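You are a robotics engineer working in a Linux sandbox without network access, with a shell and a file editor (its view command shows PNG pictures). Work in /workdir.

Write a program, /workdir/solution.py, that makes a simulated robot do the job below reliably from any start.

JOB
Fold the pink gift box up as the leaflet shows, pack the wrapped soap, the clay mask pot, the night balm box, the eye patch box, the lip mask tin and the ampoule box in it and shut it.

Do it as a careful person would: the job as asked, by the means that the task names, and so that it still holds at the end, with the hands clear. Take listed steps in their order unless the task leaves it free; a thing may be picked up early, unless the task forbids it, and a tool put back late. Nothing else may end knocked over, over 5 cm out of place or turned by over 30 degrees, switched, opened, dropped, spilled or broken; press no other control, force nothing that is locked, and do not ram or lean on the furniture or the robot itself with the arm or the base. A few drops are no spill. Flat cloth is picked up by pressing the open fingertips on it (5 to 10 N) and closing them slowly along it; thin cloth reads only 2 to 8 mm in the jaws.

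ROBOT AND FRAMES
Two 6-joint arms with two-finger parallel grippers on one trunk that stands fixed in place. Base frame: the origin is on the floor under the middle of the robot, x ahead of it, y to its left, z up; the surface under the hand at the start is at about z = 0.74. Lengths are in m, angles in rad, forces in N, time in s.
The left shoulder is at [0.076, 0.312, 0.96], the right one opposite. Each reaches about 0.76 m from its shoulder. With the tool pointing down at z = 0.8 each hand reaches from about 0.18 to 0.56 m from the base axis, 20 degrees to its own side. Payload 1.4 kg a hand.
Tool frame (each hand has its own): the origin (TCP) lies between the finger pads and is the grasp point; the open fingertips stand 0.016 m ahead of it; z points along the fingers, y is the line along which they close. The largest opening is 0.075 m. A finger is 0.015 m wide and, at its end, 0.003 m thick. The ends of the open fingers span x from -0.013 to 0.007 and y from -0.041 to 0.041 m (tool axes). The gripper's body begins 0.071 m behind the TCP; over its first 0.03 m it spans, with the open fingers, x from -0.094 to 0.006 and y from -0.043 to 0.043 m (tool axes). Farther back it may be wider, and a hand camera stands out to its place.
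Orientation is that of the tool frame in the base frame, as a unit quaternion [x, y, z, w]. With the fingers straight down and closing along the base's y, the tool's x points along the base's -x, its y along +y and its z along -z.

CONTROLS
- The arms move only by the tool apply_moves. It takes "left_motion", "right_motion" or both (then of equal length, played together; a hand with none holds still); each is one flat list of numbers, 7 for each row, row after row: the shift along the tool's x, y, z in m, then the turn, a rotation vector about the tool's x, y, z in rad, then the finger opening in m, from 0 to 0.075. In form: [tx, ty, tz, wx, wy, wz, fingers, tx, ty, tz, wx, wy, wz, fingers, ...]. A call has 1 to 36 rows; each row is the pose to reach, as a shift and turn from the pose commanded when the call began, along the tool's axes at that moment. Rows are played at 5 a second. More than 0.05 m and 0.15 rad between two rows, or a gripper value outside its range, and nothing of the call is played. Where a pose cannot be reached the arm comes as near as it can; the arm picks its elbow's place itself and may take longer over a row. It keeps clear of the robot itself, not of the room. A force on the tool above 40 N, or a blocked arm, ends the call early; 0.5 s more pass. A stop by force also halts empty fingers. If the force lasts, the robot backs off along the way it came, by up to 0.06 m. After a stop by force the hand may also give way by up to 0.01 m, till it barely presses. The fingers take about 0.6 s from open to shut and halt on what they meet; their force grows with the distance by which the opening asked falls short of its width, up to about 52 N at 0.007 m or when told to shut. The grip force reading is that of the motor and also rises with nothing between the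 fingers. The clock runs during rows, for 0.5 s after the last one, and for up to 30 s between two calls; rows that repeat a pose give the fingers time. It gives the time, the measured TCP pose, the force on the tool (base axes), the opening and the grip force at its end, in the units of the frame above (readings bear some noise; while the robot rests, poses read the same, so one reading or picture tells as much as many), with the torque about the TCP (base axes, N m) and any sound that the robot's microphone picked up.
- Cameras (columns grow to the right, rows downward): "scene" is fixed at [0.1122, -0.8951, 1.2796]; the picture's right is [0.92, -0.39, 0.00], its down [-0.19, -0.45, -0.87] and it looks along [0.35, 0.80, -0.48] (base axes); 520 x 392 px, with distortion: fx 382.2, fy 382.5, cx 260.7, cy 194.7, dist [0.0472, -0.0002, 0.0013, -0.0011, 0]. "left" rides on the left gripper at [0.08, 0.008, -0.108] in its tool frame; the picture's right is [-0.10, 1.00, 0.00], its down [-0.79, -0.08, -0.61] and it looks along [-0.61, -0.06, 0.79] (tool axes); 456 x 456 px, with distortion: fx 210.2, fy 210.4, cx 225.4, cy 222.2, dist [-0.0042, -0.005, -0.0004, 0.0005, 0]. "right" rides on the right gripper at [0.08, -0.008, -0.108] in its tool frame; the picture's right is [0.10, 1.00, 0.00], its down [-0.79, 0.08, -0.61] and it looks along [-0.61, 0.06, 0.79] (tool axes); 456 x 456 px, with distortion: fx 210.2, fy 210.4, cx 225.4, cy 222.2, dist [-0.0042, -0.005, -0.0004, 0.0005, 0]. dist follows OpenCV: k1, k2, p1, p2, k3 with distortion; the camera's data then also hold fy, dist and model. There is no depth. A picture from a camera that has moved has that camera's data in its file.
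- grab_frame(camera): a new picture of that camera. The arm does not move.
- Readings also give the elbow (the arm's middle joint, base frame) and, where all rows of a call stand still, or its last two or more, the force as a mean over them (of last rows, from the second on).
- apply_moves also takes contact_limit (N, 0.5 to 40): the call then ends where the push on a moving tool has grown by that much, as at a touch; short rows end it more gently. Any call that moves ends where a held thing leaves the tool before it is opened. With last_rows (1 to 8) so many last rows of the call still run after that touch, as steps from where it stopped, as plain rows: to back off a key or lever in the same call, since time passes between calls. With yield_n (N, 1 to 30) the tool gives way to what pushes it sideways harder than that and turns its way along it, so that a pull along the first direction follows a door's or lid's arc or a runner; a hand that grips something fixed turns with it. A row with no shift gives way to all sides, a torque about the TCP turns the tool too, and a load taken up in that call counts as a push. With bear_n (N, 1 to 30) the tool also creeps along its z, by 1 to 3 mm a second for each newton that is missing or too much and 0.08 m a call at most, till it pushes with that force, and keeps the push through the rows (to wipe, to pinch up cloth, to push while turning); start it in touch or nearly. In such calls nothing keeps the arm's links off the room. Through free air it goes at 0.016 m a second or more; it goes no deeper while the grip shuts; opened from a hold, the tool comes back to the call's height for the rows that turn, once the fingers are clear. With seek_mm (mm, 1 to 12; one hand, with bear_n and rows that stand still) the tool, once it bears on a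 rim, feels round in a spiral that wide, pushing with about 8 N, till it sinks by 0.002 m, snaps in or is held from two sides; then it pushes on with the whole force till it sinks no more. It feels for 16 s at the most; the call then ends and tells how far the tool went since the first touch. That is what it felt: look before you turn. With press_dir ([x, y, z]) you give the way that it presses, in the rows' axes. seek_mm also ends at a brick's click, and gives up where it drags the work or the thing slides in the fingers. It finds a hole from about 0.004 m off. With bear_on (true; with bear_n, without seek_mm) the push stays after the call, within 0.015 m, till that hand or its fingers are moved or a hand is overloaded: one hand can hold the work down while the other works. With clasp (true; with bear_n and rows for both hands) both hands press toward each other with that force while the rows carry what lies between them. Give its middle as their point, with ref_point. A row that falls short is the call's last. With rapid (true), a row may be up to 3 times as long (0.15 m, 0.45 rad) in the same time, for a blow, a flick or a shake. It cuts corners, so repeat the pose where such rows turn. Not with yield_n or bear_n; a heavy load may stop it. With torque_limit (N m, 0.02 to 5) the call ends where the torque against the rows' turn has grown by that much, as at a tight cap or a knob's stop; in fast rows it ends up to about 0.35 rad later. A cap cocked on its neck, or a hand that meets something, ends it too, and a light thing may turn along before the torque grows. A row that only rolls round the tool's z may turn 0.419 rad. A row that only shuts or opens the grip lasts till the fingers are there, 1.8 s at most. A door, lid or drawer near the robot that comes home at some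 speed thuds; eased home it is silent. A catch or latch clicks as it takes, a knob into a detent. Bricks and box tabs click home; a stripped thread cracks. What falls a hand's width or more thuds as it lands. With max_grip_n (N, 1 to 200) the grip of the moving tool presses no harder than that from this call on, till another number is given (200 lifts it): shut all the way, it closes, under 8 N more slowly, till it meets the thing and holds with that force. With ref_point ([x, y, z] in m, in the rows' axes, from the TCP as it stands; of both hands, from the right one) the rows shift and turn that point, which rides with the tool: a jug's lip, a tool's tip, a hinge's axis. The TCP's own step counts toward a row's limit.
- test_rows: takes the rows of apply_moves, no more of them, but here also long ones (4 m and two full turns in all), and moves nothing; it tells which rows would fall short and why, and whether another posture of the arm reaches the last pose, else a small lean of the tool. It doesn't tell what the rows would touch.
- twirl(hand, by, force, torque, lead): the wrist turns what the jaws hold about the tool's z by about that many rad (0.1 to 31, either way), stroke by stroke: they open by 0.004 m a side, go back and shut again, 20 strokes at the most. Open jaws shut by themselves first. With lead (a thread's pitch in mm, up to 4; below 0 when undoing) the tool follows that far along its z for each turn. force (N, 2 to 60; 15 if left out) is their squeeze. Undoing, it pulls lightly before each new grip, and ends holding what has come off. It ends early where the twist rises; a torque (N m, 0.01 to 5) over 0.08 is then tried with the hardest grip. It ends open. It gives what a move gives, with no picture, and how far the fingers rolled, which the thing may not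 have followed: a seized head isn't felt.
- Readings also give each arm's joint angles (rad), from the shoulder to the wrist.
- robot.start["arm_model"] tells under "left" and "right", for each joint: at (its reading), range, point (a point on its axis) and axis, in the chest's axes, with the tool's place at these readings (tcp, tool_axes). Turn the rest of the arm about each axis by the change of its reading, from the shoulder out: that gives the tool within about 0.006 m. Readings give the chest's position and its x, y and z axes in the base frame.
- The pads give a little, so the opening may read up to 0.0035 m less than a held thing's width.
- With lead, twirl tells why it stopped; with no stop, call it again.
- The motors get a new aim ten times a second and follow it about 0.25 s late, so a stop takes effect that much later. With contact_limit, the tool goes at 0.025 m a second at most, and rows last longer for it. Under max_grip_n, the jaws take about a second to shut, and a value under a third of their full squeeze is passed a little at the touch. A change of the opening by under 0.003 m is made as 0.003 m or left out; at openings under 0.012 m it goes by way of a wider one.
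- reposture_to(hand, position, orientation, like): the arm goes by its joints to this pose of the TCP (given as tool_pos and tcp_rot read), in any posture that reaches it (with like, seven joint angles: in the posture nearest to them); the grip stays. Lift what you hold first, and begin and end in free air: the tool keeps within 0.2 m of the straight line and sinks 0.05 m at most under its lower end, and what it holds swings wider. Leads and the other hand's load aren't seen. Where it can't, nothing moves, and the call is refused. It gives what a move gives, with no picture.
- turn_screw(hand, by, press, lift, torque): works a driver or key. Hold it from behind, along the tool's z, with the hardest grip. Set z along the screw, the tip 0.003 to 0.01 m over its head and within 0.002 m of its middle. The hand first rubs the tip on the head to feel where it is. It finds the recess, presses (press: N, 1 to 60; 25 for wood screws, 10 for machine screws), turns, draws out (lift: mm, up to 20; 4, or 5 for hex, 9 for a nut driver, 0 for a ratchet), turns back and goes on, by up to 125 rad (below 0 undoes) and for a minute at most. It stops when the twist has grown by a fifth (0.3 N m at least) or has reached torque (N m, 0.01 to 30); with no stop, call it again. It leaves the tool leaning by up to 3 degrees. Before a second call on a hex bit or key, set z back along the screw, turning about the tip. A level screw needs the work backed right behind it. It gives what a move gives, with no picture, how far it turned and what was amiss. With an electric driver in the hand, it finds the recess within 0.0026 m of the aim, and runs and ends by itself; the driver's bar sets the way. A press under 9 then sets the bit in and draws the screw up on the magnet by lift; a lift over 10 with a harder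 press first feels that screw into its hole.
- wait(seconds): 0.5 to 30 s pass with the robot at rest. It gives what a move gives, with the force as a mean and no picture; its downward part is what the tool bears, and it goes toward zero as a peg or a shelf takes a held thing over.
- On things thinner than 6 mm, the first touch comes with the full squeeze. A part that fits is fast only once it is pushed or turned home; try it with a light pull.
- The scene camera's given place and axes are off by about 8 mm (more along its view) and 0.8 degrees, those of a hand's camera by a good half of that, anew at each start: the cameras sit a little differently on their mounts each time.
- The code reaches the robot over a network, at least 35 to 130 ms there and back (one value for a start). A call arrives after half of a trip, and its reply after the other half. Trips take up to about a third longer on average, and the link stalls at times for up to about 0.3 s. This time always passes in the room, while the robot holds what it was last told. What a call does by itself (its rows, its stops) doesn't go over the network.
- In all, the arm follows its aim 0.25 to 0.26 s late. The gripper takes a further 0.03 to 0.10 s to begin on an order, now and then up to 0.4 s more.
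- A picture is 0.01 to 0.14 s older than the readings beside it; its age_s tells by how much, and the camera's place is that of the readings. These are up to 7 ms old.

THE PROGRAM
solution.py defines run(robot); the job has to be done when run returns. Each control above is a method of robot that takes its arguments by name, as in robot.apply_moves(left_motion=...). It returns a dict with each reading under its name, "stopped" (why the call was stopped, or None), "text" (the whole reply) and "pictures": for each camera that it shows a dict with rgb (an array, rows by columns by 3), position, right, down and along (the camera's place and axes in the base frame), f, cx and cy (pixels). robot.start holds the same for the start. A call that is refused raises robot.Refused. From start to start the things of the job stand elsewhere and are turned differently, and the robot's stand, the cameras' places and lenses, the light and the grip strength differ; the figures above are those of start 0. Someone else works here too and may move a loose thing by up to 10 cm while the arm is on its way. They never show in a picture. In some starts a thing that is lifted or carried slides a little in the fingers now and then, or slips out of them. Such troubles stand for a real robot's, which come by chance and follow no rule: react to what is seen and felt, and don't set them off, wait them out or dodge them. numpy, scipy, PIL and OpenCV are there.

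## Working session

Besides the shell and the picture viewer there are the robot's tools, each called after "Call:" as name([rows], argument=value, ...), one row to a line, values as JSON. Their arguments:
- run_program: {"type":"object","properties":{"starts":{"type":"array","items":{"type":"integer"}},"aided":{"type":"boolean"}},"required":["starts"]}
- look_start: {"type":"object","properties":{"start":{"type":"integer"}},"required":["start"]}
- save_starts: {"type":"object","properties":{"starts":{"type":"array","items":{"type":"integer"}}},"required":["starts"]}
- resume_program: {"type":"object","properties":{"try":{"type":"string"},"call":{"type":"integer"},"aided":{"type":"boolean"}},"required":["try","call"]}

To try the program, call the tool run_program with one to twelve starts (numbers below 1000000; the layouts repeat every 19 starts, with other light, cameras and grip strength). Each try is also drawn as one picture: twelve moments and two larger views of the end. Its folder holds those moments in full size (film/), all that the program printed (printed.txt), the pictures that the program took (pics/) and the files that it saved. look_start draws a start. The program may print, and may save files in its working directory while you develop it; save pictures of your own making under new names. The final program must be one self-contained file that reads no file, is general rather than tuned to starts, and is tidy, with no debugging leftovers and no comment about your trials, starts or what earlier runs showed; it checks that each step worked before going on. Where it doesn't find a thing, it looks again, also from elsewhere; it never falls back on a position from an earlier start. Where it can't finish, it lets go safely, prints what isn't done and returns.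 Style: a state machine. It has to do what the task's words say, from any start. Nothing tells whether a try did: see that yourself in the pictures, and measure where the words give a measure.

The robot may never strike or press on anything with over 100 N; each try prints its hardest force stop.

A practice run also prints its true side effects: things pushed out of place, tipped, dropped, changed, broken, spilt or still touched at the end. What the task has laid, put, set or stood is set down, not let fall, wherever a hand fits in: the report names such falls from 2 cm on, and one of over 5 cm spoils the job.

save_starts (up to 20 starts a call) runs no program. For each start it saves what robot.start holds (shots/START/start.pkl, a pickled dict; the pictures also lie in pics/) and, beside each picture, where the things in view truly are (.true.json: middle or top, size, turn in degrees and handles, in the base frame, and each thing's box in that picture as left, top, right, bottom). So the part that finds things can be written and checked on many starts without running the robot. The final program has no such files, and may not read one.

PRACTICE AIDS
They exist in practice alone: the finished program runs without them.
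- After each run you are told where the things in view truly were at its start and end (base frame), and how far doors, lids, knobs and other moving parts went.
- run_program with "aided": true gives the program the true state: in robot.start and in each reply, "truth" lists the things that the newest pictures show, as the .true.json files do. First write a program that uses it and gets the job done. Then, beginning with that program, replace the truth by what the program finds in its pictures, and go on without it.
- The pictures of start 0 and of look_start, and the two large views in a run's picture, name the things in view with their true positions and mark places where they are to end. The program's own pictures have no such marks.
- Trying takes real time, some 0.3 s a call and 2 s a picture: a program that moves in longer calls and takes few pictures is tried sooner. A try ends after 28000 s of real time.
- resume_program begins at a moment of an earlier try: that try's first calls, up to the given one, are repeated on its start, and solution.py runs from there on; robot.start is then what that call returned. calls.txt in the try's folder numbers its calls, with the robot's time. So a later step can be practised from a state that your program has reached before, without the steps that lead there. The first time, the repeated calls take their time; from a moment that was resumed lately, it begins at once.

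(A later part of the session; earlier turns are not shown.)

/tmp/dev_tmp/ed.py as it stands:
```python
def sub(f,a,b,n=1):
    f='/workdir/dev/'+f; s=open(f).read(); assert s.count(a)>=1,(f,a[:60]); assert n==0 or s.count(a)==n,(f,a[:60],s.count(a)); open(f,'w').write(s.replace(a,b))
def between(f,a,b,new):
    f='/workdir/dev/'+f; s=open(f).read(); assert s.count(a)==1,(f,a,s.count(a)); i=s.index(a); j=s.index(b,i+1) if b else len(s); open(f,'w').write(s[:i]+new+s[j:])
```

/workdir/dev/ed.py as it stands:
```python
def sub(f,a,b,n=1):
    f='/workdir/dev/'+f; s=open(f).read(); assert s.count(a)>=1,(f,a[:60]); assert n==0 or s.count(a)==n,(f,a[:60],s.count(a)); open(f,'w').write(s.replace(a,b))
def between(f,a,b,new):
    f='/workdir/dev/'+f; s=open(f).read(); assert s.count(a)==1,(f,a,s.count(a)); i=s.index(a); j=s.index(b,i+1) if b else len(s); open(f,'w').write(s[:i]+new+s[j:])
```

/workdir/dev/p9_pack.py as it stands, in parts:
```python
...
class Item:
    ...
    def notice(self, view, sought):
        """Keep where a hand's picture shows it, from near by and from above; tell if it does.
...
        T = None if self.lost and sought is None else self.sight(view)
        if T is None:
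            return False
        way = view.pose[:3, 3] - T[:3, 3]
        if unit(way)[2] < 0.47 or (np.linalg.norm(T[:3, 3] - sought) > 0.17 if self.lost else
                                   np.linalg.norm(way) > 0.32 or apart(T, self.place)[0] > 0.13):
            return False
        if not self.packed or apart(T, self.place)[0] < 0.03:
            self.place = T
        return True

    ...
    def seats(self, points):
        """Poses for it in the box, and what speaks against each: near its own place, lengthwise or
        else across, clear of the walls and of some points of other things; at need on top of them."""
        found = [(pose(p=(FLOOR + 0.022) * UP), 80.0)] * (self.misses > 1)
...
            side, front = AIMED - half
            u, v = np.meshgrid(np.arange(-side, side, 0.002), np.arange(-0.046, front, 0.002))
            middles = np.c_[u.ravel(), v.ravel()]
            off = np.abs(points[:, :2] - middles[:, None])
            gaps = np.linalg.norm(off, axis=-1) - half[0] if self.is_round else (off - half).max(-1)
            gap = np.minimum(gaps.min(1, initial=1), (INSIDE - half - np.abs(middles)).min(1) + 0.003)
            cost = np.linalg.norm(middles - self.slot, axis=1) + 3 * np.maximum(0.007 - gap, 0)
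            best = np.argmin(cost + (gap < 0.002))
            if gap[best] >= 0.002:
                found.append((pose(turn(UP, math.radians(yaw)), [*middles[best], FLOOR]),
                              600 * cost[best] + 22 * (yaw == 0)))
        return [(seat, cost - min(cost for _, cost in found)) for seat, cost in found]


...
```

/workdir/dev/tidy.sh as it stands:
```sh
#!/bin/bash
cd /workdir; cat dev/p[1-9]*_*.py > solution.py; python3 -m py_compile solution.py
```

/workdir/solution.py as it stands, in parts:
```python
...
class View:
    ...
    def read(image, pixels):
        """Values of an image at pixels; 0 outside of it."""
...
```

```bash
cd /workdir; cat dev/p9_pack.py
```

```text
# ---------------------------------------------------------------- packing

PINCH = np.array([-0.001, 0.0, 0.009])  # where the pads hold a thing, tool frame
CARRY = 0.075                           # height at which things are carried
FLOOR = TABLE + 0.0025                  # things stand about that high, on table, card or tray
INSIDE = np.array([0.087, 0.065])       # half of the floor that the lid's wings and flap leave free
AIMED = np.array([0.078, 0.055])        # things are aimed no nearer to where those come down
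WOODS = (0.12, -0.33), (0.27, -0.43)    # tints of the table and the tray
CARDS = (0.38, 0.03), (0.48, 0.06)      # of the card, in the light and in the shade
NOOK = (0.7, 0.08)                      # of the box's dark corners
GREY = (-0.06, -0.09)
GOODS = (("wrapped soap", (60, 42, 22), (0.21, -1.05), (-54, -32)),  # size, tint, place in the box
         ("clay mask pot", (46, 46, 22), GREY, (-55, 30)),
         ("night balm box", (46, 46, 22), (0.28, 0.45), (53, 30)),
         ("eye patch box", (56, 44, 20), (-0.32, 0.45), (52, -32)),
         ("lip mask tin", (42, 42, 18), (0.95, 0.08), (-1, 30)),
         ("ampoule box", (60, 34, 18), (-0.45, -0.45), (-2, -32)))


class Item:
    """A thing to pack. Its poses are those of the middle of its bottom."""

    def __init__(self, rig, name, size, tint, slot):
        self.rig, self.name, self.size, self.tint = rig, name, np.array(size) / 1000, tint
        self.slot, self.is_round = np.array(slot) / 1000, name.endswith(("tin", "pot"))
        self.period = 15 if self.is_round else 90 if size[0] == size[1] else 180    # of its looks
        self.spot = self.seat = None        # where it was last seen: outside, or in the box
        self.first = None                   # where it was first seen
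        self.lost, self.lifted, self.packed = True, False, False
        self.misses = self.searches = 0     # how often it was reached for, and looked for, in vain
        self.relayed = set()                # the kinds of grip that it has been laid over for
        corners = np.array([[1, 1, 0], [-1, 1, 0], [-1, -1, 0], [1, -1, 0]])
        ring = ([heading(a) for a in range(0, 360, 12)] if self.is_round
                else np.linspace(corners, np.roll(corners, 1, 0), 10).reshape(-1, 3))
        self.rim = (np.array(ring) / 2 + UP) * self.size
        self.skin = np.vstack([self.rim, self.rim * [1, 1, 0]])

    @property
    def place(self):
        return self.spot if self.seat is None else self.rig.place @ self.seat

    @place.setter
    def place(self, T):
        seat = inverse(self.rig.place) @ T
        self.spot, self.seat = (None, seat) if (np.abs(seat[:2, 3]) < INSIDE).all() else (T, None)
        self.lost, self.searches, self.first = False, 0, T if self.first is None else self.first

    def votes(self, view):
        """For each pixel, from 1 where it has this thing's tint to -1 where it has another. Grey
        may be the gloss on any of them, and card is expected only about the box, where a thing
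        that has never been lifted isn't."""
        def off(*tints):
            return np.min([np.hypot(*np.moveaxis(view.tint - np.float32(tint), -1, 0))
                           for tint in tints], 0)
        rival = off(*WOODS, *[tint for _, _, tint, _ in GOODS if tint not in (self.tint, GREY)])
        bare = copy.copy(view)
        bare.free = np.ones(rival.shape, np.uint8)
        for polygon in np.split(self.rig.box.corners(), CORNER_SPLITS):
            bare.hide(polygon, 12)
        card = np.where(bare.free, off(*CARDS) if self.lost else np.inf, off(*CARDS, NOOK))
        rival = np.minimum(rival, card)
        votes = np.clip((rival - off(self.tint)) / 0.12 + 0.3, -1, 1) * view.free
        return votes if self.lifted else votes * bare.free

    def patch(self, view, votes):
        """The point of the table where a patch of its tint and of about its size is."""
        flat = view.read(votes + 1, view.project(GRID + self.size[2] * UP)) - 1
        _, labels, stats, _ = cv2.connectedComponentsWithStats(opened(flat > 0.2, 2))
        flat[stats[labels, cv2.CC_STAT_AREA] > 5 * self.size[0] * self.size[1] / CELL ** 2] = -1
        score, room = 2 * cv2.blur(flat, (7, 7)) - cv2.blur(flat, (17, 17)), self.rig.room
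        score -= 9 * ((room.inside < 0.015) | (room.leaflet < 0.04 * self.is_round))
        if not self.lost:
            score -= 10 * np.maximum(np.linalg.norm(GRID - self.place[:3, 3], axis=-1) - 0.11, 0)
        return GRID[np.unravel_index(np.argmax(score), score.shape)]

    def sight(self, view):
        """Where a picture shows it, or None. Its outline holds all of its tint, and its top has
        that tint more surely than its sides, which may be dark."""
        votes = self.votes(view)
        tinted, other, first = np.maximum(votes, 0), np.minimum(votes, 0), self.patch(view, votes)
        sides = 0.15 if self.is_round else 0.33
        whole, top = tinted + sides * other, (1 - 2 * sides) * other

        def outline(state, points):
            pixels = view.project(carry(places(*state), points + FLOOR * UP))
            return cv2.convexHull(np.int32(8 * np.clip(pixels, -200, 700)))

        def within(state, points, image):
            mask = cv2.fillConvexPoly(np.zeros(image.shape, np.uint8), outline(state, points), 1,
                                      shift=3)
            return cv2.mean(image, mask)[0] * cv2.countNonZero(mask)

        def merit(state):
            return within(state, self.skin, whole) + within(state, self.rim, top)

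        def climb(state, steps, moves):
            for step in steps:
                for _ in range(8):
                    state, before = max(state + step * np.vstack([0 * state, moves, -moves]),
                                        key=merit), state
                    if (state == before).all():
                        break
            return state
        moves = np.diag([1, 1, 30 * (not self.is_round)])
        yaw = 0.0 if self.lost else math.atan2(*self.place[1::-1, 0])
        turns = sorted(np.radians(np.arange(-72, 91, 18)), key=abs)[:self.period // 18 or 1]
        state = max((climb(np.r_[first[:2], yaw + by], (0.005, 0.002), moves[:2]) for by in turns),
                    key=merit)
        state = climb(state, (0.002, 0.001, 0.0005), moves)
        shown = within(state, self.rim, view.free)
        ring, foreign = (np.diff([within(state, self.skin * [grown, grown, 1], image)
                                  for grown in (1.15, 1.7)])[0] for image in (view.free, -other))
        if (shown > 0.72 * cv2.contourArea(outline(state, self.rim)) / 64 + 10
                and merit(state) > 0.45 * shown and foreign > 0.8 * max(ring, 0.8 * shown)):
            return places(*state) @ pose(p=FLOOR * UP)
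        return None

    def notice(self, view, sought):
        """Keep where a hand's picture shows it, from near by and from above; tell if it does.
        It is taken for seen only about its place or, if it is lost, about a point that is searched."""
        T = None if self.lost and sought is None else self.sight(view)
        if T is None:
            return False
        way = view.pose[:3, 3] - T[:3, 3]
        if unit(way)[2] < 0.47 or (np.linalg.norm(T[:3, 3] - sought) > 0.17 if self.lost else
                                   np.linalg.norm(way) > 0.32 or apart(T, self.place)[0] > 0.13):
            return False
        if not self.packed or apart(T, self.place)[0] < 0.03:
            self.place = T
        return True

    def grips(self):
        """The ways to take it from above; far off, the hand leans and takes its near end. Grips
        of one kind hold it alike."""
        found = []
        for degrees in range(0, 360, min(self.period, 90)):
            for pitch, near in ((0, 0), (10, 0), (20, 0), (30, 0), (37, 0), (40, 0.01), (43, 0.014)):
                if not (near and self.is_round):
                    width = self.size[int(degrees % 180 == 0)]
                    T = tool_at(near * heading(degrees) + (0.013 + 0.0001 * pitch) * UP,
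                                upright(degrees, pitch), PINCH)
                    over = shifted(T, (CARRY - 0.005) * UP + 0.0005 * pitch * heading(degrees))
                    cost = (0.05 * pitch + 0.15 * max(pitch - 20, 0) * (1 + self.is_round)
                            + 50 * (width - self.size[1]))
                    # a leaning hand sets things down a little beyond its aim
                    short = pose(p=-(0.0007 + 0.00016 * pitch) * heading(degrees))
                    found += [Way(arm, [T, over], cost, width=width, puts=short @ [T, over],
                                  kind=(arm, pitch, degrees % self.period))
                              for arm in self.rig.arms.values()]
        return found

    def seats(self, points):
        """Poses for it in the box, and what speaks against each: near its own place, lengthwise or
        else across, clear of the walls and of some points of other things; at need on top of them."""
        found = [(pose(p=(FLOOR + 0.022) * UP), 80.0)] * (self.misses > 1)
        for yaw, half in ((90, self.size[1::-1] / 2), (0, self.size[:2] / 2))[:1 + self.period // 180]:
            side, front = AIMED - half
            u, v = np.meshgrid(np.arange(-side, side, 0.002), np.arange(-0.046, front, 0.002))
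            middles = np.c_[u.ravel(), v.ravel()]
            off = np.abs(points[:, :2] - middles[:, None])
            gaps = np.linalg.norm(off, axis=-1) - half[0] if self.is_round else (off - half).max(-1)
            gap = np.minimum(gaps.min(1, initial=1), (INSIDE - half - np.abs(middles)).min(1) + 0.003)
            cost = np.linalg.norm(middles - self.slot, axis=1) + 3 * np.maximum(0.007 - gap, 0)
            best = np.argmin(cost + (gap < 0.002))
            if gap[best] >= 0.002:
                found.append((pose(turn(UP, math.radians(yaw)), [*middles[best], FLOOR]),
                              600 * cost[best] + 22 * (yaw == 0)))
        return [(seat, cost - min(cost for _, cost in found)) for seat, cost in found]


def crowding(grip, T, points, play):
    """What speaks against a grip on a thing at some place, with points of other things round it."""
    poses = [blend(*(T @ grip.poses), t) for t in (0.0, 0.25, 0.5, 1.0)]
    near = [touches(poses, min(grip.width + play, OPEN), points, margin)
            for margin in (0.0, 0.003, 0.006)]
    return np.inf if near[0] else 2.0 * near[1] + 1.0 * near[2]


class Packer:
    """Brings the goods into the box."""

    def __init__(self, rig):
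        self.rig, self.items = rig, [Item(rig, *details) for details in GOODS]
        self.hints = {}                     # where the scene camera has shown things

    def glimpse(self, scene):
        """Keep where the scene camera shows the things that are lost."""
        sights = {item: item.sight(scene) for item in self.items if item.lost}
        self.hints |= {item: T for item, T in sights.items() if T is not None}

    def behold(self, arm, item, sought=None):
        """Look at the things from where a hand is, and tell whether one of them is seen."""
        view = self.rig.view(arm.hand)
        for name, T in self.rig.box.frames().items():       # what stands higher only hides them
            rim = carry(T, PANELS[name].rim)
            view.hide(rim[rim[:, 2] > FLOOR + 0.026], 1)
        return {each: each.notice(view, sought) for each in self.items}[item]

    def search(self, item):
        """Look for a thing where it was, where the scene camera shows it and the other lost
        ones, and all round."""
        rig = self.rig
        rig.withdraw()
        crowd = [*self.hints.values(), *self.first_places]
        self.glimpse(rig.view("scene"))
        middle = np.median([T[:3, 3] for T in crowd or [*self.hints.values()] or [rig.place]], 0)
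        likely = [T[:3, 3] for T in (item.place, self.hints.get(item)) if T is not None]
        likely.insert(len(likely) if self.first_places else 0, middle)
        table = GRID[::28, ::28][(rig.room.inside > 0.03)[::28, ::28]]
        table = table[np.argsort(np.linalg.norm(table - middle, axis=1))]
        for point in [*likely, *table[table[:, 0] < 0.72][:20]]:
            arm = rig.left if point[1] > -0.15 else rig.right
            point = np.r_[point[:2] + rig.dice.normal(0, 0.01, 2), TABLE]
            rig.face(arm, point, arm.goal)
            if self.behold(arm, item, point):
                return
        item.searches += 1
        raise Trouble(f"the {item.name} isn't in sight")

    @property
    def first_places(self):
        return [each.first for each in self.items if each.first is not None]

    def rims(self, item):
        """Points of the box and of all things but one."""
        return np.vstack([self.rig.box.rims()] + [carry(each.place, each.skin) for each in self.items
                                                  if each is not item and not each.lost])

    def plan(self, item):
        """A grip to take a thing with, and one to put it in the box at the origin, with the box
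        standing within its reach. It gives None where there is no such pair."""
        rig, grips, rims, takes = self.rig, item.grips(), self.rims(item), {}
        for grip in grips:
            if grip.reached(item.place[None], -0.008)[0]:
                takes[grip] = (grip.price(item.place) + crowding(grip, item.place, rims, 0.016)
                               + sum(cost * (not grip.reached(item.place[None], spare)[0])
                                     for spare, cost in ((0.008, 2), (0.0, 12)))
                               + rig.dice.uniform(0, 1.5 * item.misses))
        takes = {grip: takes[grip] for grip in sorted(takes, key=takes.get) if takes[grip] < np.inf}
        if not takes:
            return None
        least, spots = min(takes.values()), self.spots(rims)
        leaves = np.array([grip.reached(spots, 0.008) for grip in takes])
        spots, leaves = spots[leaves.any(0)], leaves[:, leaves.any(0)]
        direct = {grip.kind: takes[grip] - least for grip in reversed(takes)}
        costs = {}
        for grip in grips:
            firsts = itertools.compress(takes.values(), leaves[:, grip.reached(spots, 0.012)].any(1))
            costs[grip.kind] = min(costs.get(grip.kind, np.inf), 6 + next(firsts, np.inf) - least)
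        rims = carry(inverse(rig.place), rims)
        seats = item.seats(rims[(np.abs(rims) < [*INSIDE, FLOOR + 0.025]).all(1)])
        puts = [Way(grip.arm, seat @ grip.puts, kind=grip.kind, width=grip.width, seat=seat,
                    cost=grip.cost + crowding(grip, seat, rims, 0.004) + (costs | direct)[grip.kind]
                    + cost + rig.dice.uniform(0, item.misses))
                for seat, cost in seats for grip in grips]
        before = rig.place
        while True:
            team = rig.station([put for put in puts if put.cost < np.inf
                                and (put.kind in direct or put.kind not in item.relayed)])
            if not team or apart(before, rig.place)[0] > 0:
                return None
            kind = team[0].kind
            if kind in direct:
                return next(grip for grip in takes if grip.kind == kind), team[0]
            item.relayed.add(kind)
            relay = self.layover(item, takes, spots, [grip for grip in grips if grip.kind == kind])
            if relay:
                return relay

    def spots(self, rims):
        """Poses for laying a thing over: on the table, or where another one has been taken from."""
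        firsts = np.array(self.first_places)[:, :3, 3]
        table = self.rig.room.spots()
        table = table[(cdist(table, firsts).min(1) > 0.12) & (cdist(table, rims[::3]).min(1) > 0.07)]
        free = np.vstack([table, firsts[cdist(firsts, rims).min(1) > 0.045]])
        T = places(free[:, :1], free[:, 1:2], np.radians(np.arange(0, 360, 20)))
        T[..., 2, 3] = free[:, 2:]
        return T.reshape(-1, 4, 4)

    def layover(self, item, takes, spots, laters):
        """A grip, and the nearest of some spots where it can leave a thing for one of some others."""
        rims = self.rims(item)
        spots = spots[np.argsort(np.linalg.norm(spots[:, :3, 3] - item.place[:3, 3], axis=1))]
        able = np.array([later.reached(spots, 0.012) for later in laters]).T
        for grip in takes:
            for k in np.flatnonzero(grip.reached(spots, 0.008) & able.any(1))[:200]:
                T = spots[k]
                if crowding(grip, T, rims, 0.026) == 0 and any(
                        crowding(later, T, rims, 0.02) < 2
                        for later in itertools.compress(laters, able[k])):
                    return grip, Way(grip.arm, T @ grip.poses, width=grip.width, seat=None, spot=T)
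        return None

    def take(self, item, grip):
        """Lift a thing, after looking at it from over it and from close by. It gives the hand's
        poses there, or None if the thing has to be approached anew."""
        arm, opening, seen = grip.arm, min(grip.width + 0.022, OPEN), False
        self.rig.reach(arm, item.place @ grip.poses[1], opening)
        for height in (0.4, 0.0):
            before = item.place
            seen |= self.behold(arm, item)
            shift, angle = apart(before, item.place)
            if shift > 0.025 or angle > 0.35 or not (seen or height):
                item.lost, item.misses = not seen, item.misses + 1
                return arm.move(before @ grip.poses[1])
            T, over = item.place @ grip.poses
            arm.move(blend(T, over, height), step=0.012 + 0.03 * height, hold=1)
            arm.settle(0.0015 if height else 0.004)
        arm.move(width=0, hold=2, max_grip_n=10)
        if abs(arm.get("gripper_width") - grip.width + 0.001) > 0.005:
            item.misses += 1
            arm.move(width=opening, hold=2, max_grip_n=200)
            return arm.move(over)
        arm.laden = item.lifted = True
        arm.move(blend(T, over, 0.3), over, step=0.02)
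        return T, over

    @staticmethod
    def set_down(arm, T, over, width):
        arm.move(blend(T, over, 0.4), step=0.025, hold=1)
        arm.settle()
        arm.move(T, step=0.012, hold=1)
        if arm.tool()[2, 3] > T[2, 3] + 0.012:
            raise Trouble("something is in the way of setting down")
        arm.laden, held = False, arm.get("gripper_width")
        for play in (0.006, 0.012):
            arm.move(width=max(width - 0.001, held) + play, hold=2, max_grip_n=200)
            if arm.get("gripper_width") > held + 0.004:
                break
        arm.move(blend(T, over, 0.3), over, step=0.02)

    def deliver(self, item, put):
        rig, arm = self.rig, put.arm
        rig.reach(arm, put.poses[1] if put.seat is None else rig.place @ put.poses[1], 0.0)
        if put.seat is None:
            self.set_down(arm, *put.poses, put.width)
            item.place = put.spot
        else:
            rig.glance(arm)
            self.set_down(arm, *rig.place @ put.poses, put.width)
            item.place, item.packed = rig.place @ put.seat, True
        self.behold(arm, item)

    def fetch(self, item, grip, put):
        """Carry a thing; if that fails, it is put back."""
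        rig, arm, origin = self.rig, grip.arm, None
        try:
            origin = self.take(item, grip)
            if origin:
                self.deliver(item, put)
        except Trouble as trouble:
            item.misses += 1
            if origin and arm.laden and not isinstance(trouble, Slip):
                rig.reach(arm, origin[1], 0.0)
                self.set_down(arm, *origin, grip.width)
            item.lost = not item.packed
            raise

    def confirm(self, item):
        """A thing that has fallen into the box and can't be taken stays there, if a second look
        shows it too."""
        arm = self.rig.right
        self.rig.face(arm, np.r_[item.place[:2, 3], TABLE], arm.goal)
        item.packed = self.behold(arm, item) and item.seat is not None
        item.lost = not item.packed

    def step(self):
        """Do the next thing; it tells when all is packed. Lost things are looked for first, and
        those that keep giving trouble wait for the others."""
        waiting = [item for item in self.items if not item.packed]
        for item in sorted(waiting, key=lambda item: (item.searches // 2, not item.lost,
                                                      item.seat is None, item.misses // 3)):
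            if item.lost:
                return self.search(item)
            before = self.rig.place
            plan = self.plan(item)
            if plan:
                return self.fetch(item, *plan)
            if apart(before, self.rig.place)[0] > 0:
                return False
            if item.seat is not None:
                return self.confirm(item)
        for item in waiting:
            item.lost, item.misses, item.relayed = True, item.misses + 1, set()
        if waiting:
            raise Trouble(f"the {waiting[0].name} can't be brought to the box")
        return True
```

```bash
cd /workdir; python3 - <<'E'
exec(open('/workdir/dev/ed.py').read())
sub('p9_pack.py','''It is taken for seen only about its place or, if it is lost, about a point that is searched."""''','''It counts as seen only about its place or, if it is lost, about a point that is searched."""''')
sub('p9_pack.py','''        for yaw, half in ((90, self.size[1::-1] / 2), (0, self.size[:2] / 2))[:1 + self.period // 180]:
''','''        ways = (90, self.size[1::-1] / 2), (0, self.size[:2] / 2)
        for yaw, half in ways[:1 + self.period // 180]:
''')
E
dev/tidy.sh; awk 'length>102{print FILENAME": "FNR": "length}' solution.py; timeout 500 python3 /tmp/dry.py "[0,6,15]" | tail -30
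```

```text
0 42,-21,4 Cl0 Scr1/43 >39,-21,4 Cl0 Scr3/30 | For4/47 For4/25 For1/42 Sqr0/35 For1/37 Sqr0/33 | Cl7 Scl1/35 >39,-12,-10 Lil4/35 >41,-12,-1 Tul3/32 | Cl0 >38,-12,13 Pi5 Cl0 Cl0 >47,-12,-42 Pi0 Cl0 >47,-12,-28 Cl0 Pi0 | >38,-7,-1 Ho2/36 | Ta2 Ta2 Sh0/48 | 8s
6 36,-22,1 >39,-40,15 Cl0 Scr4/48 Cl0 >33,-36,1 Scr1/32 | >42,-31,15 For3/30 >39,-31,15 For3/31 For2/66 Sqr1/54 >36,-27,15 For2/36 Sqr0/53 | Cl7 Scl1/40 >33,-13,1 Lil5/42 >39,-10,-17 Tul4/36 | >42,-15,-4 Cl0 >33,-28,24 Pi3 Cl0 >33,-28,-4 Cl0 >31,-22,-4 Pi0 Cl0 >31,-22,10 Cl0 Pi0 | >37,-9,-4 Ho2/36 | Ta1 Ta2 Sh0/48 | 8s
15 50,-22,-5 >47,-49,50 Cl1 >47,-40,23 Scr2/49 >44,-36,23 Cl0 Scr4/55 | For3/30 >44,-36,9 For3/19 For3/71 Sqr2/74 >41,-31,-5 For2/38 Sqr1/67 | Cl7 >41,-22,23 Scl1/40 >41,-13,23 Lil5/31 >41,-12,23 Tul2/30 | Cl4 Pi8 Cl2 >41,-12,-5 Cl0 >47,-12,-46 Pi0 Cl0 >50,-12,-18 Cl0 Pi0 | >41,-7,-5 Ho2/33 | Ta2 Ta2 Sh0/48 | 11s
```

```bash
cd /workdir; cat dev/p9z_job.py; cat dev/p6_rig.py
```

```text
# ---------------------------------------------------------------- the job

SIDES = ("near", "far")
EARS = [f"{side} {end} ear" for end in ("front", "back") for side in SIDES]


class Job:
    """The state machine. Each state judges by what was last seen whether its part is done. If it
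    is, it names the next state; if not, it makes one stroke, whose outcome is looked at."""

    STATES = (("find the box", "survey", 4),        # its part, its method, its turns at most
              ("raise the sides", "sides", 30),
              ("fold the ears in", "ears", 24),
              ("fold the front wall over", "front_wall", 30),
              ("fold the lid's wings and flap", "lid_tabs", 40),
              ("raise the back wall", "back_wall", 5),
              ("pack the goods", "pack", 45),
              ("shut the lid", "shut", 13))

    def __init__(self, robot):
        self.rig = Rig(robot)
        self.packer = Packer(self.rig)
        self.waiting, self.turns = list(self.STATES), 0
        self.tapped = set()                 # the wings that were pushed in since the last try to shut

    def run(self):
        while self.waiting and self.turns <= self.waiting[0][2]:
            self.take_turn()
        self.rig.let_go()
        left = ", ".join(part for part, _, _ in self.waiting)
        print(f"Not done: {left}." if left else "The box is packed and shut.")

    def take_turn(self):
        part, state, _ = self.waiting[0]
        try:
            self.rig.review()
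            if getattr(self, state)():
                self.waiting, self.turns = self.waiting[1:], 0
                return
        except Exception as trouble:
            print(f"{part}: {trouble}")
            self.rig.let_go()
            if self.rig.room and not self.rig.unseen:
                self.rig.unseen = self.rig.right, Stroke()
        self.turns += 1

    def angle(self, name):
        return raised(self.rig.box, name)

    def lifted(self, name, least, stroke):
        """Whether a panel's edge is high enough for a stroke, which needs more once it has failed."""
        return self.angle(name) > least + 3 * min(self.rig.tries[stroke.__name__, name], 3)

    @staticmethod
    def need(made):
        if not made:
            raise Trouble("there is no room for the next stroke")

    def survey(self):
        rig = self.rig
        for hand in HANDS:                  # the fingers show how each camera sits
            rig.view(hand)
        view = rig.view("scene")
        if not rig.estimate.find(view):
            raise Trouble("the box isn't in sight")
        rig.estimate.update([view])
        rig.look(rig.right)
        view.correct(rig.estimate.mean[ERRORS["scene"]])
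        rig.room = Room(view, rig.box)
        self.packer.glimpse(view)
        rig.look(rig.left, (0.0, 0.12))
        return True

    def sides(self):
        for name in SIDES:
            if self.angle(name) < 78:
                return self.need(scoop_side(self.rig, name) if self.lifted(name, 11, Scoop)
                                 else claw_up(self.rig, name))
        return True

    def ears(self):
        for name in EARS:
            if self.angle(name) < 68:
                return self.need(fork_ear(self.rig, name))
            if "back" in name and self.angle(name) < 87:
                return self.need(squeeze_ear(self.rig, name))
        return True

    def front_wall(self):
        wall, bend = self.angle("front"), self.angle("inner")
        if wall > 80 and (bend > 165 or latched(self.rig)):
            for name in ("top", "inner"):
                self.rig.estimate.assume(name, math.pi / 2, 0.03)
            return True
        return self.need(tuck_front(self.rig) if wall > 20 and bend > 50
                         else lift_front(self.rig) if bend > 70
                         else scoop_inner(self.rig) if self.lifted("inner", 11, Scoop)
                         else claw_up(self.rig, "inner"))

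    def lid_tabs(self):
        for name in (*WINGS[::-1], "flap"):
            least, lasts = ((43, (108, 98)) if name == "flap" else
                            (min(98 - self.rig.tries["Clamp", name], 96), (136, 126, 116)))
            angle = self.angle(name)
            if angle < least:
                return self.need(clamp_down(self.rig, name) if angle > 55
                                 else self.lifted(name, 17, Pinch)
                                 and swing_up(self.rig, name, *lasts) or claw_up(self.rig, name))
        return True

    def back_wall(self):
        return self.angle("back") + self.angle("lid") > 12 or self.need(hoist_back(self.rig))

    def pack(self):
        return self.packer.step()

    def shut(self):
        slant = self.angle("back") + self.angle("lid")
        if slant > 176:
            return True
        if slant > 165:
            self.rig.unseen = self.rig.right, Stroke()
            raise Trouble("something holds the lid up")
        for name in WINGS:
            if (slant < 120 and name not in self.tapped
                    and self.angle(name) < 91 + 3 * self.rig.tries["Shut", "back", "lid"]):
                self.tapped.add(name)
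                if tap_wing(self.rig, name):
                    return False
        self.tapped = set()
        return self.need(shut_lid(self.rig))


def run(robot):
    Job(robot).run()


# ---------------------------------------------------------------- looking and making room

SPOTS = (("lid", -0.2), ("floor", -0.04), ("floor", 0.04), ("front", 0.1), ("inner", 0.165))
TIPS = ((0, 0), (18, 0), (34, 0), (-20, 0), (0, 18), (0, -18), (0, 34), (0, -34), (25, 25), (25, -25))
GAZE = np.array([0.024, 0.0, 0.156])    # middle of what a hand's camera sees best, tool frame
TRAVEL = np.array([1.0, 1.0, 0.2])      # how far a shift of x, y and yaw moves the box's rim


def heading(degrees):
    return np.array([math.cos(math.radians(degrees)), math.sin(math.radians(degrees)), 0.0])


def upright(degrees, tip_forward=0.0, tip_aside=0.0):
    """Fingers down with the camera side towards a heading, or tipped away from the camera,
    or to its side."""
    return axes(-UP, heading(degrees)) @ rot_exp(np.radians([tip_aside, -tip_forward, 0.0]))


def places(x, y, yaw):
    """Motions on the table, as an array of poses."""
    x, y, yaw = np.broadcast_arrays(x, y, yaw)
    T = np.tile(np.eye(4), x.shape + (1, 1))
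    T[..., 0, 0], T[..., 0, 1], T[..., 0, 3] = np.cos(yaw), -np.sin(yaw), x
    T[..., 1, 0], T[..., 1, 1], T[..., 1, 3] = np.sin(yaw), np.cos(yaw), y
    return T


class Way:
    """A way of doing a step: the arm, its farthest poses for the box at the origin, what speaks
    against it, and whatever else the step needs."""
    elbow = 0.0                         # how far the elbow has to be bent at the first pose
    point = None                        # where it presses the box on the table
    own = beside = slice(None)          # the poses of its own and of the other arm that meet

    def __init__(self, arm, poses, cost=0.0, **details):
        self.arm, self.poses, self.cost = arm, np.array(poses), cost
        self.__dict__.update(details)

    def reached(self, T, spare):
        """For each of some places of the box, whether the arm reaches all of the poses."""
        good = self.arm.kin.solve(T @ self.poses[0])[:, 2] > self.elbow + 8 * spare
        if self.point is not None:
            good &= self.arm.rig.room.bears(T, [self.point], 0.02 + self.width / 2)
        for target in self.poses:
            good[good] = self.arm.reaches(T[good] @ target, spare)
        return good

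    def price(self, T):
        return self.cost + 0.3 * self.arm.effort(T @ self.poses[0])


class Rig:
    """The robot with its newest reading, and what it knows of the box and the table."""

    def __init__(self, robot):
        self.robot, self.reading, self.heard = robot, dict(robot.start), ""
        self.estimate, self.room = Estimate(), None
        self.unseen = None                  # the arm and the stroke whose outcome isn't seen yet
        self.tries, self.dice = collections.Counter(), np.random.default_rng(0)
        self.arms = {hand: Arm(self, hand) for hand in HANDS}
        self.left, self.right = self.arms.values()

    def call(self, name, **arguments):
        reply = getattr(self.robot, name)(**arguments)
        self.reading, self.heard = self.reading | reply, self.heard + (reply.get("heard") or "")
        return reply

    def picture(self, camera):
        return self.call("grab_frame", camera=camera)["pictures"][camera]

    @property
    def box(self):
        return self.estimate.box

    @property
    def place(self):
        """Motion from the box at the origin to where it stands."""
        return places(*self.estimate.mean[:3])

    @property
    def model(self):
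        """The box as it is folded now, at the origin."""
        return self.box.moved(0, 0, 0)

    def view(self, camera):
        picture = self.picture(camera)
        view = View(picture) if camera == "scene" else self.arms[camera].view(picture)
        view.correct(view.gain @ self.estimate.mean[ERRORS[camera]])
        for hand in set(HANDS) - {camera}:
            self.arms[hand].hide(view)
        return view

    def face(self, arm, point, avoid=None):
        """Bring a hand's camera over a point, or as near to that as it gets."""
        inward, rims = unit((arm.kin.base - point) * [1, 1, 0]), self.box.rims()
        ways = list(itertools.product(range(0, 360, 15), (0, 15, 30), (0, 0.05, 0.1, 0.15, -0.05),
                                      (0, 0.06)))
        poses = np.array([tool_at(point + back * inward + up * UP, upright(degrees, tip), GAZE)
                          for degrees, tip, back, up in ways])
        cost = arm.effort(poses) + np.abs(ways) @ [0, 0.02, 20, 40]
        if avoid is not None:
            cost += 5 * np.maximum(poses[:, :3, 0] @ avoid[:3, 0], 0)
        poses = poses[np.argsort(cost + 100 * ~arm.reaches(poses))]
        self.reach(arm, next((T for T in poses if not touches(T, OPEN, rims, 0.012)), poses[0]))

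    def look(self, arm, at=(0.0, 0.0), groups=()):
        """Look at the box from over a point of it, and from elsewhere if that doesn't do."""
        self.estimate.loosen(0.01, *CREASES)
        if abs(arm.other.goal[1, 3] - self.box.y) < 0.3:
            self.park(arm.other)
        for attempt in range(4):
            self.face(arm, carry(self.box.frame(), [*at, 0.0]), arm.goal if attempt else None)
            views = [self.view(arm.hand), self.view("scene")]
            if attempt > 1:
                self.estimate.find(views[1])
            if self.estimate.update_widely(views, groups, 0.53 - 0.02 * attempt):
                return
            self.estimate.disturb(0.02)
        raise Trouble("the box isn't seen as expected")

    def glance(self, arm, groups=()):
        """From where a hand is about to work, make sure of where the box stands."""
        before = self.place
        self.estimate.disturb(0.004)
        seen = self.estimate.update([self.view(arm.hand), self.view("scene")], groups, 0.43)
        shift, angle = apart(before, self.place)
        if not seen or shift > 0.02 or angle > 0.15:
            raise Trouble("the box isn't where it was")

    def review(self):
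        """See what the last stroke has done."""
        if self.unseen:
            arm, stroke = self.unseen
            self.estimate.disturb(0.008)
            self.estimate.loosen(0.07, *[name for name in CREASES if any(
                self.estimate.angle(crease) > 5 for crease in lineage(name)[:-1])])
            self.look(arm, stroke.watched, stroke.outcomes)
            self.unseen = None

    def holds(self, spots=SPOTS, later=(), width=0.0):
        """The ways to press on the box with the fingertips, where it lies on the table, clear
        of its panels as they are now and as they will be folded later."""
        model, found = self.model, []
        rims, frames = np.vstack([model.folded(f).rims() for f in ({}, *later)]), model.frames()
        tips = [tip for tip in TIPS if not (width and tip[1])]
        for (name, v), u in itertools.product(spots, (0.0, -0.05, 0.05)):
            if carry(frames[name], [u, v, 0.0])[2] > TABLE + 0.006:
                continue
            point = np.array([u, v, TABLE + CARD])
            for degrees, tip in itertools.product(range(0, 360, 20), tips):
                T = tool_at(point, upright(degrees, *tip))
                if not touches([shifted(T, k * UP) for k in (0, 0.02, 0.04)], width, rims, 0.009):
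                    asked = shifted(T, -0.04 * T[:3, 2] * [1, 1, 0])    # as the wrist gives way
                    found += [Way(arm, [T, shifted(T, 0.08 * UP), asked], point=point, width=width,
                                  cost=0.06 * math.hypot(*tip) + 10 * abs(u), own=slice(0, 3, 2))
                              for arm in self.arms.values()]
        return found

    def team(self, ways, helps, T, spare, limit):
        """For a place of the box, the best of some ways of doing a step and the best of each group
        of ways for the other hand to help, if less than a limit speaks against the whole."""
        best, helpers = None, {}
        for way in sorted(ways, key=lambda way: way.cost):
            price, team, other = way.price(T), [way], way.arm.other
            for n, group in enumerate(helps):
                if price >= limit:
                    break
                if (other, n) not in helpers:
                    poses = T @ np.array([each.poses for each in group])
                    good = (np.array([each.arm is other for each in group])
                            & (self.room.at(self.room.inside, poses[:, 0, :3, 3]) > 0.025 + spare))
                    good[good] = other.reaches(poses[good], spare).all(1)
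                    helpers[other, n] = ([*itertools.compress(group, good)],
                                         other.kin.balls(poses[good, group[0].own]))
                group, balls = helpers[other, n]
                if not group:
                    price = np.inf
                    break
                gaps = arms_apart(way.arm.kin.balls(T @ way.poses[group[0].beside]), balls)
                costs = np.where(gaps > 0.006 + spare / 2, 250 * np.maximum(0.03 - gaps, 0)
                                 + [each.cost for each in group], np.inf)
                price, team = price + costs.min(), team + [group[int(np.argmin(costs))]]
            if price < limit:
                limit, best = price, team
        return limit, best

    def choose(self, ways, helps, footing, goals, fares, spare, limit=np.inf):
        """Of some places of the box, in the order of what it costs to get there, the best one for
        a step: what speaks against it, the place, and the ways to work there."""
        T, best = places(*goals.T), (limit, None, None)
        able = (np.array([way.reached(T, spare) for way in ways]) & self.room.bears(T, footing, spare)
                & (self.room.leeway(self.model, T) > 0.008 + spare))
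        found = 0
        for k in np.flatnonzero(able.any(0))[:400]:
            if fares[k] + 2 > best[0] or found > 60:
                break
            price, team = self.team([*itertools.compress(ways, able[:, k])], helps, T[k], spare,
                                    best[0] - fares[k])
            best = (price + fares[k], goals[k], team) if team else best
            found += best[0] < np.inf
        return best

    def station(self, ways, helps=(), footing=(), unrest=0.0):
        """See to it that the box stands where one of some ways of doing a step is in reach,
        together with one way of each group of helps, and with the points of footing over the
        table; unrest speaks against its present place. It gives the best ways, or None."""
        barred = np.zeros((0, 3))       # directions in which no hand can move it
        for _ in range(6 if ways and all(helps) else 0):
            now = self.estimate.mean[:3].copy()
            stays = [self.choose(ways, helps, footing, now[None], [unrest + fare], spare)
                     for spare, fare in ((0.008, 0), (0.0, 3))]
            price, _, team = min(stays, key=lambda best: best[0])
            for spare, step in ((0.016, 0.03), (0.008, 0.02), (0.003, 0.013)):
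                shifts = np.array(np.meshgrid(*[step * scale * np.arange(-count, count + 1) for
                                                scale, count in ((1, 9), (1.5, 8), (8, 5))]))
                shifts = shifts.reshape(3, -1).T
                fares = 3 + 15 * np.linalg.norm(shifts * TRAVEL, axis=1)
                order = np.argsort(fares)[1:]
                order = order[(fares[order] + 2 < price)
                              & (cdist(shifts[order] * TRAVEL, barred, "cosine") > 0.3).all(1)]
                order = order[self.room.passable(self.model, now, shifts[order])]
                goal = self.choose(ways, helps, footing, now + shifts[order], fares[order], spare,
                                   price)[1]
                if goal is not None:
                    break
            if goal is None:
                return team
            if not self.slide(goal):
                barred = np.vstack([barred, (goal - now) * TRAVEL])
            unrest = 0.0
        return None

    def fly(self, arm, T, width=OPEN, height=0.1):
        """Bring a hand to a pose in free air, as high as it takes to pass over the box."""
        rims = self.box.rims()
        for height in np.arange(height, 0.24, 0.04):
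            since, over = arm.lifted(arm.goal, height), arm.lifted(T, height)
            if not touches(arm.route(over, since)[1:-1] or [over], OPEN, rims, 0.015):
                break
        arm.rise(height)
        arm.travel(over, width)
        if over is not T:
            arm.move(T)

    def park(self, arm):
        """Bring a hand to where it waits, and the other one too if that is in its way."""
        if arm.free_to(arm.berth):
            self.fly(arm, arm.berth)
        else:
            self.withdraw()

    def withdraw(self):
        """Bring both hands to where they wait, from wherever they are."""
        for arm in [self.left, self.right] * 8:
            if apart(arm.goal, arm.berth)[0] > 0.001:
                with contextlib.suppress(Halt):
                    if carry(arm.goal, TIP)[2] > TABLE + 0.08 and arm.free_to(arm.berth):
                        self.fly(arm, arm.berth)
                        continue
                with contextlib.suppress(Halt):
                    arm.back_out()

    def clear_for(self, arm, poses):
        """Take the other hand out of the way of one that is to go to some poses."""
        over = [arm.lifted(T, 0.1) for T in (arm.goal, poses[0])]
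        if arm.gap(over + arm.route(poses[0]) + list(poses)) < 0.025:
            self.park(arm.other)

    def reach(self, arm, T, width=OPEN):
        """Bring a hand to a pose over the box."""
        self.clear_for(arm, [T])
        self.fly(arm, T, width, 0.07)

    def join(self, arm, T, width):
        """Bring a hand to a pose over the box, round the other one, which holds the box."""
        arm.rise(0.1)
        enough = min(0.015, arm.gap([T]) - 0.002, arm.gap([arm.goal]) - 0.002)
        away = unit((arm.kin.base - arm.other.kin.base) + (T - arm.other.goal)[:3, 3] * [3, 3, 0])
        shifts = [far * turn(UP, angle) @ away + up * UP for far in (0.06, 0.12, 0.18)
                  for up in (0.02, 0.08) for angle in (0.0, 0.8, -0.8)]
        detours = [[]] + [[shifted(T, way)] for way in shifts] + [
            [shifted(arm.goal, way), shifted(T, way)] for way in shifts] + [[arm.berth]]
        for stops in detours:
            legs = zip([*stops, T], [arm.goal, *stops])
            if all(arm.reaches(end) and arm.gap(arm.route(end, since)) > enough
                   for end, since in legs):
                break
        for stop in (*stops, T):
            arm.travel(stop, width)

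    def pin(self, hold, force=12.0):
        """Press the box on the table, or take it by a side."""
        arm, (T, over) = hold.arm, self.place @ hold.poses[:2]
        if hold.point is None:
            self.reach(arm, over, 0.04)
            arm.move(T, step=0.02, hold=1)
            arm.settle(0.003)
            arm.move(width=0, hold=2, max_grip_n=20)
        else:
            self.reach(arm, over, hold.width)
            arm.bear(T, carry(self.place, hold.point), force)
            if T[2, 2] < -0.99:
                arm.feel(TIP, TABLE + CARD)

    def unpin(self, hold):
        if hold.point is None:
            hold.arm.move(width=0.04, hold=1, max_grip_n=200)
        else:
            hold.arm.lift_off()
        over = shifted(hold.arm.goal, 0.065 * UP)
        if hold.arm.gap([over]) > 0.008:
            hold.arm.move(over)
        else:
            self.withdraw()

    def let_go(self):
        """After a mishap, open both hands a little and bring them back to where they wait."""
        for arm in self.arms.values():
            arm.goal, arm.trim, arm.laden = arm.tool(), np.zeros(3), False
            with contextlib.suppress(Halt):
                arm.move(width=min(arm.get("gripper_width") + 0.02, OPEN), hold=2, max_grip_n=200)
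        self.withdraw()

    def handles(self, later=()):
        """The ways to take the box by a side that stands, clear of its other panels as they are
        now and as they will be folded later."""
        model, found = self.model, []
        for name in ("near", "far"):
            angle = math.degrees(model.folds[name])
            own = [panel for panel in PANELS if name in lineage(panel)]
            rims = np.vstack([model.folded(folds).rims(*own) for folds in ({}, *later)])
            for side, pitch, along in itertools.product(
                    (1, -1) if angle > 70 else (), (0, 18, -18, 35, -35), (0.0, 0.025, -0.025)):
                crease = Crease(model, name, along)
                T = tool_at(crease.at(crease.length - 0.02, angle), crease.grip(angle, side, pitch))
                poses = [T, shifted(T, 0.07 * UP)]
                if (not touches(poses, 0.04, rims, 0.009)
                        and along * (T[:3, 0] @ crease.axis) > -0.001):
                    found += [Way(arm, poses, 0.03 * abs(pitch) + 10 * abs(along))
                              for arm in self.arms.values()]
        return found

    def slide(self, goal):
        """Move the box on the table, as far towards a goal as one hand gets, and tell whether one
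        does. Till both sides stand, it is pressed on if it can't be taken by a side."""
        if self.estimate.angle("back") + self.estimate.angle("lid") > 125:
            raise Trouble("the lid is in the way of moving the box")
        now = self.estimate.mean[:3].copy()
        stops = np.linspace(now, goal, int(np.linalg.norm((goal - now) * TRAVEL) / 0.012) + 2)
        path = places(*stops.T)

        def farthest(ways):
            return max(((np.cumprod(way.reached(path, 0.0)).sum(), way) for way in ways),
                       key=lambda item: (item[0], -item[1].price(path[0])), default=(0, None))
        ways = self.handles()
        if farthest(ways)[0] < min(len(path), 3) and self.estimate.angle("far") <= 70:
            ways += self.holds([("floor", 0.0), ("lid", -0.17)], width=OPEN)
        count, way = farthest(ways)
        if count < 2:
            return False
        self.clear_for(way.arm, path[[0, count // 2, count - 1]] @ way.poses[1])
        (self.haul if way.point is None else self.drag)(way, path[:count])
        self.estimate.mean[:3] = stops[count - 1]
        self.estimate.disturb(0.015)
        self.look(way.arm)
        return True

    def haul(self, handle, path):
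        """Move the box by a side."""
        self.pin(handle)
        handle.arm.move(*path @ shifted(handle.poses[0], 0.002 * UP), hold=1)
        handle.arm.settle(0.003)
        self.unpin(handle)

    def drag(self, hold, path):
        """Move the box with the open fingertips pressed on it."""
        arm, point, T = hold.arm, hold.point, hold.poses[0]
        self.pin(hold, 13.0)
        for _ in range(3):              # the box turns along only where both fingers bear
            lean = np.dot(arm.get("ft_torque"), arm.tool()[:3, 0])
            if abs(lean) < 0.3:
                break
            T = twisted(T, np.r_[0, 0, 0, 0.03 * np.sign(lean) * T[:3, 0]], point)
            arm.move(arm.pressing(path[0] @ T, carry(path[0], point), 13 * UP), hold=1)
            arm.keep(None, 13)
        way = carry(path[-1], point) - carry(path[0], point)
        friction = -4 * way / (np.linalg.norm(way) + 0.01)
        for part in np.array_split(path, len(path) // 8 + 1):
            arm.move(*[arm.pressing(P @ T, carry(P, point), 13 * UP + friction) for P in part])
            arm.keep(part[-1] @ T, 13)
        for _ in range(3):
            if apart(path[-1] @ T, arm.tool())[0] > 0.006:
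                arm.move(hold=1)
                arm.keep(path[-1] @ T, 13)
        arm.lift_off()
```

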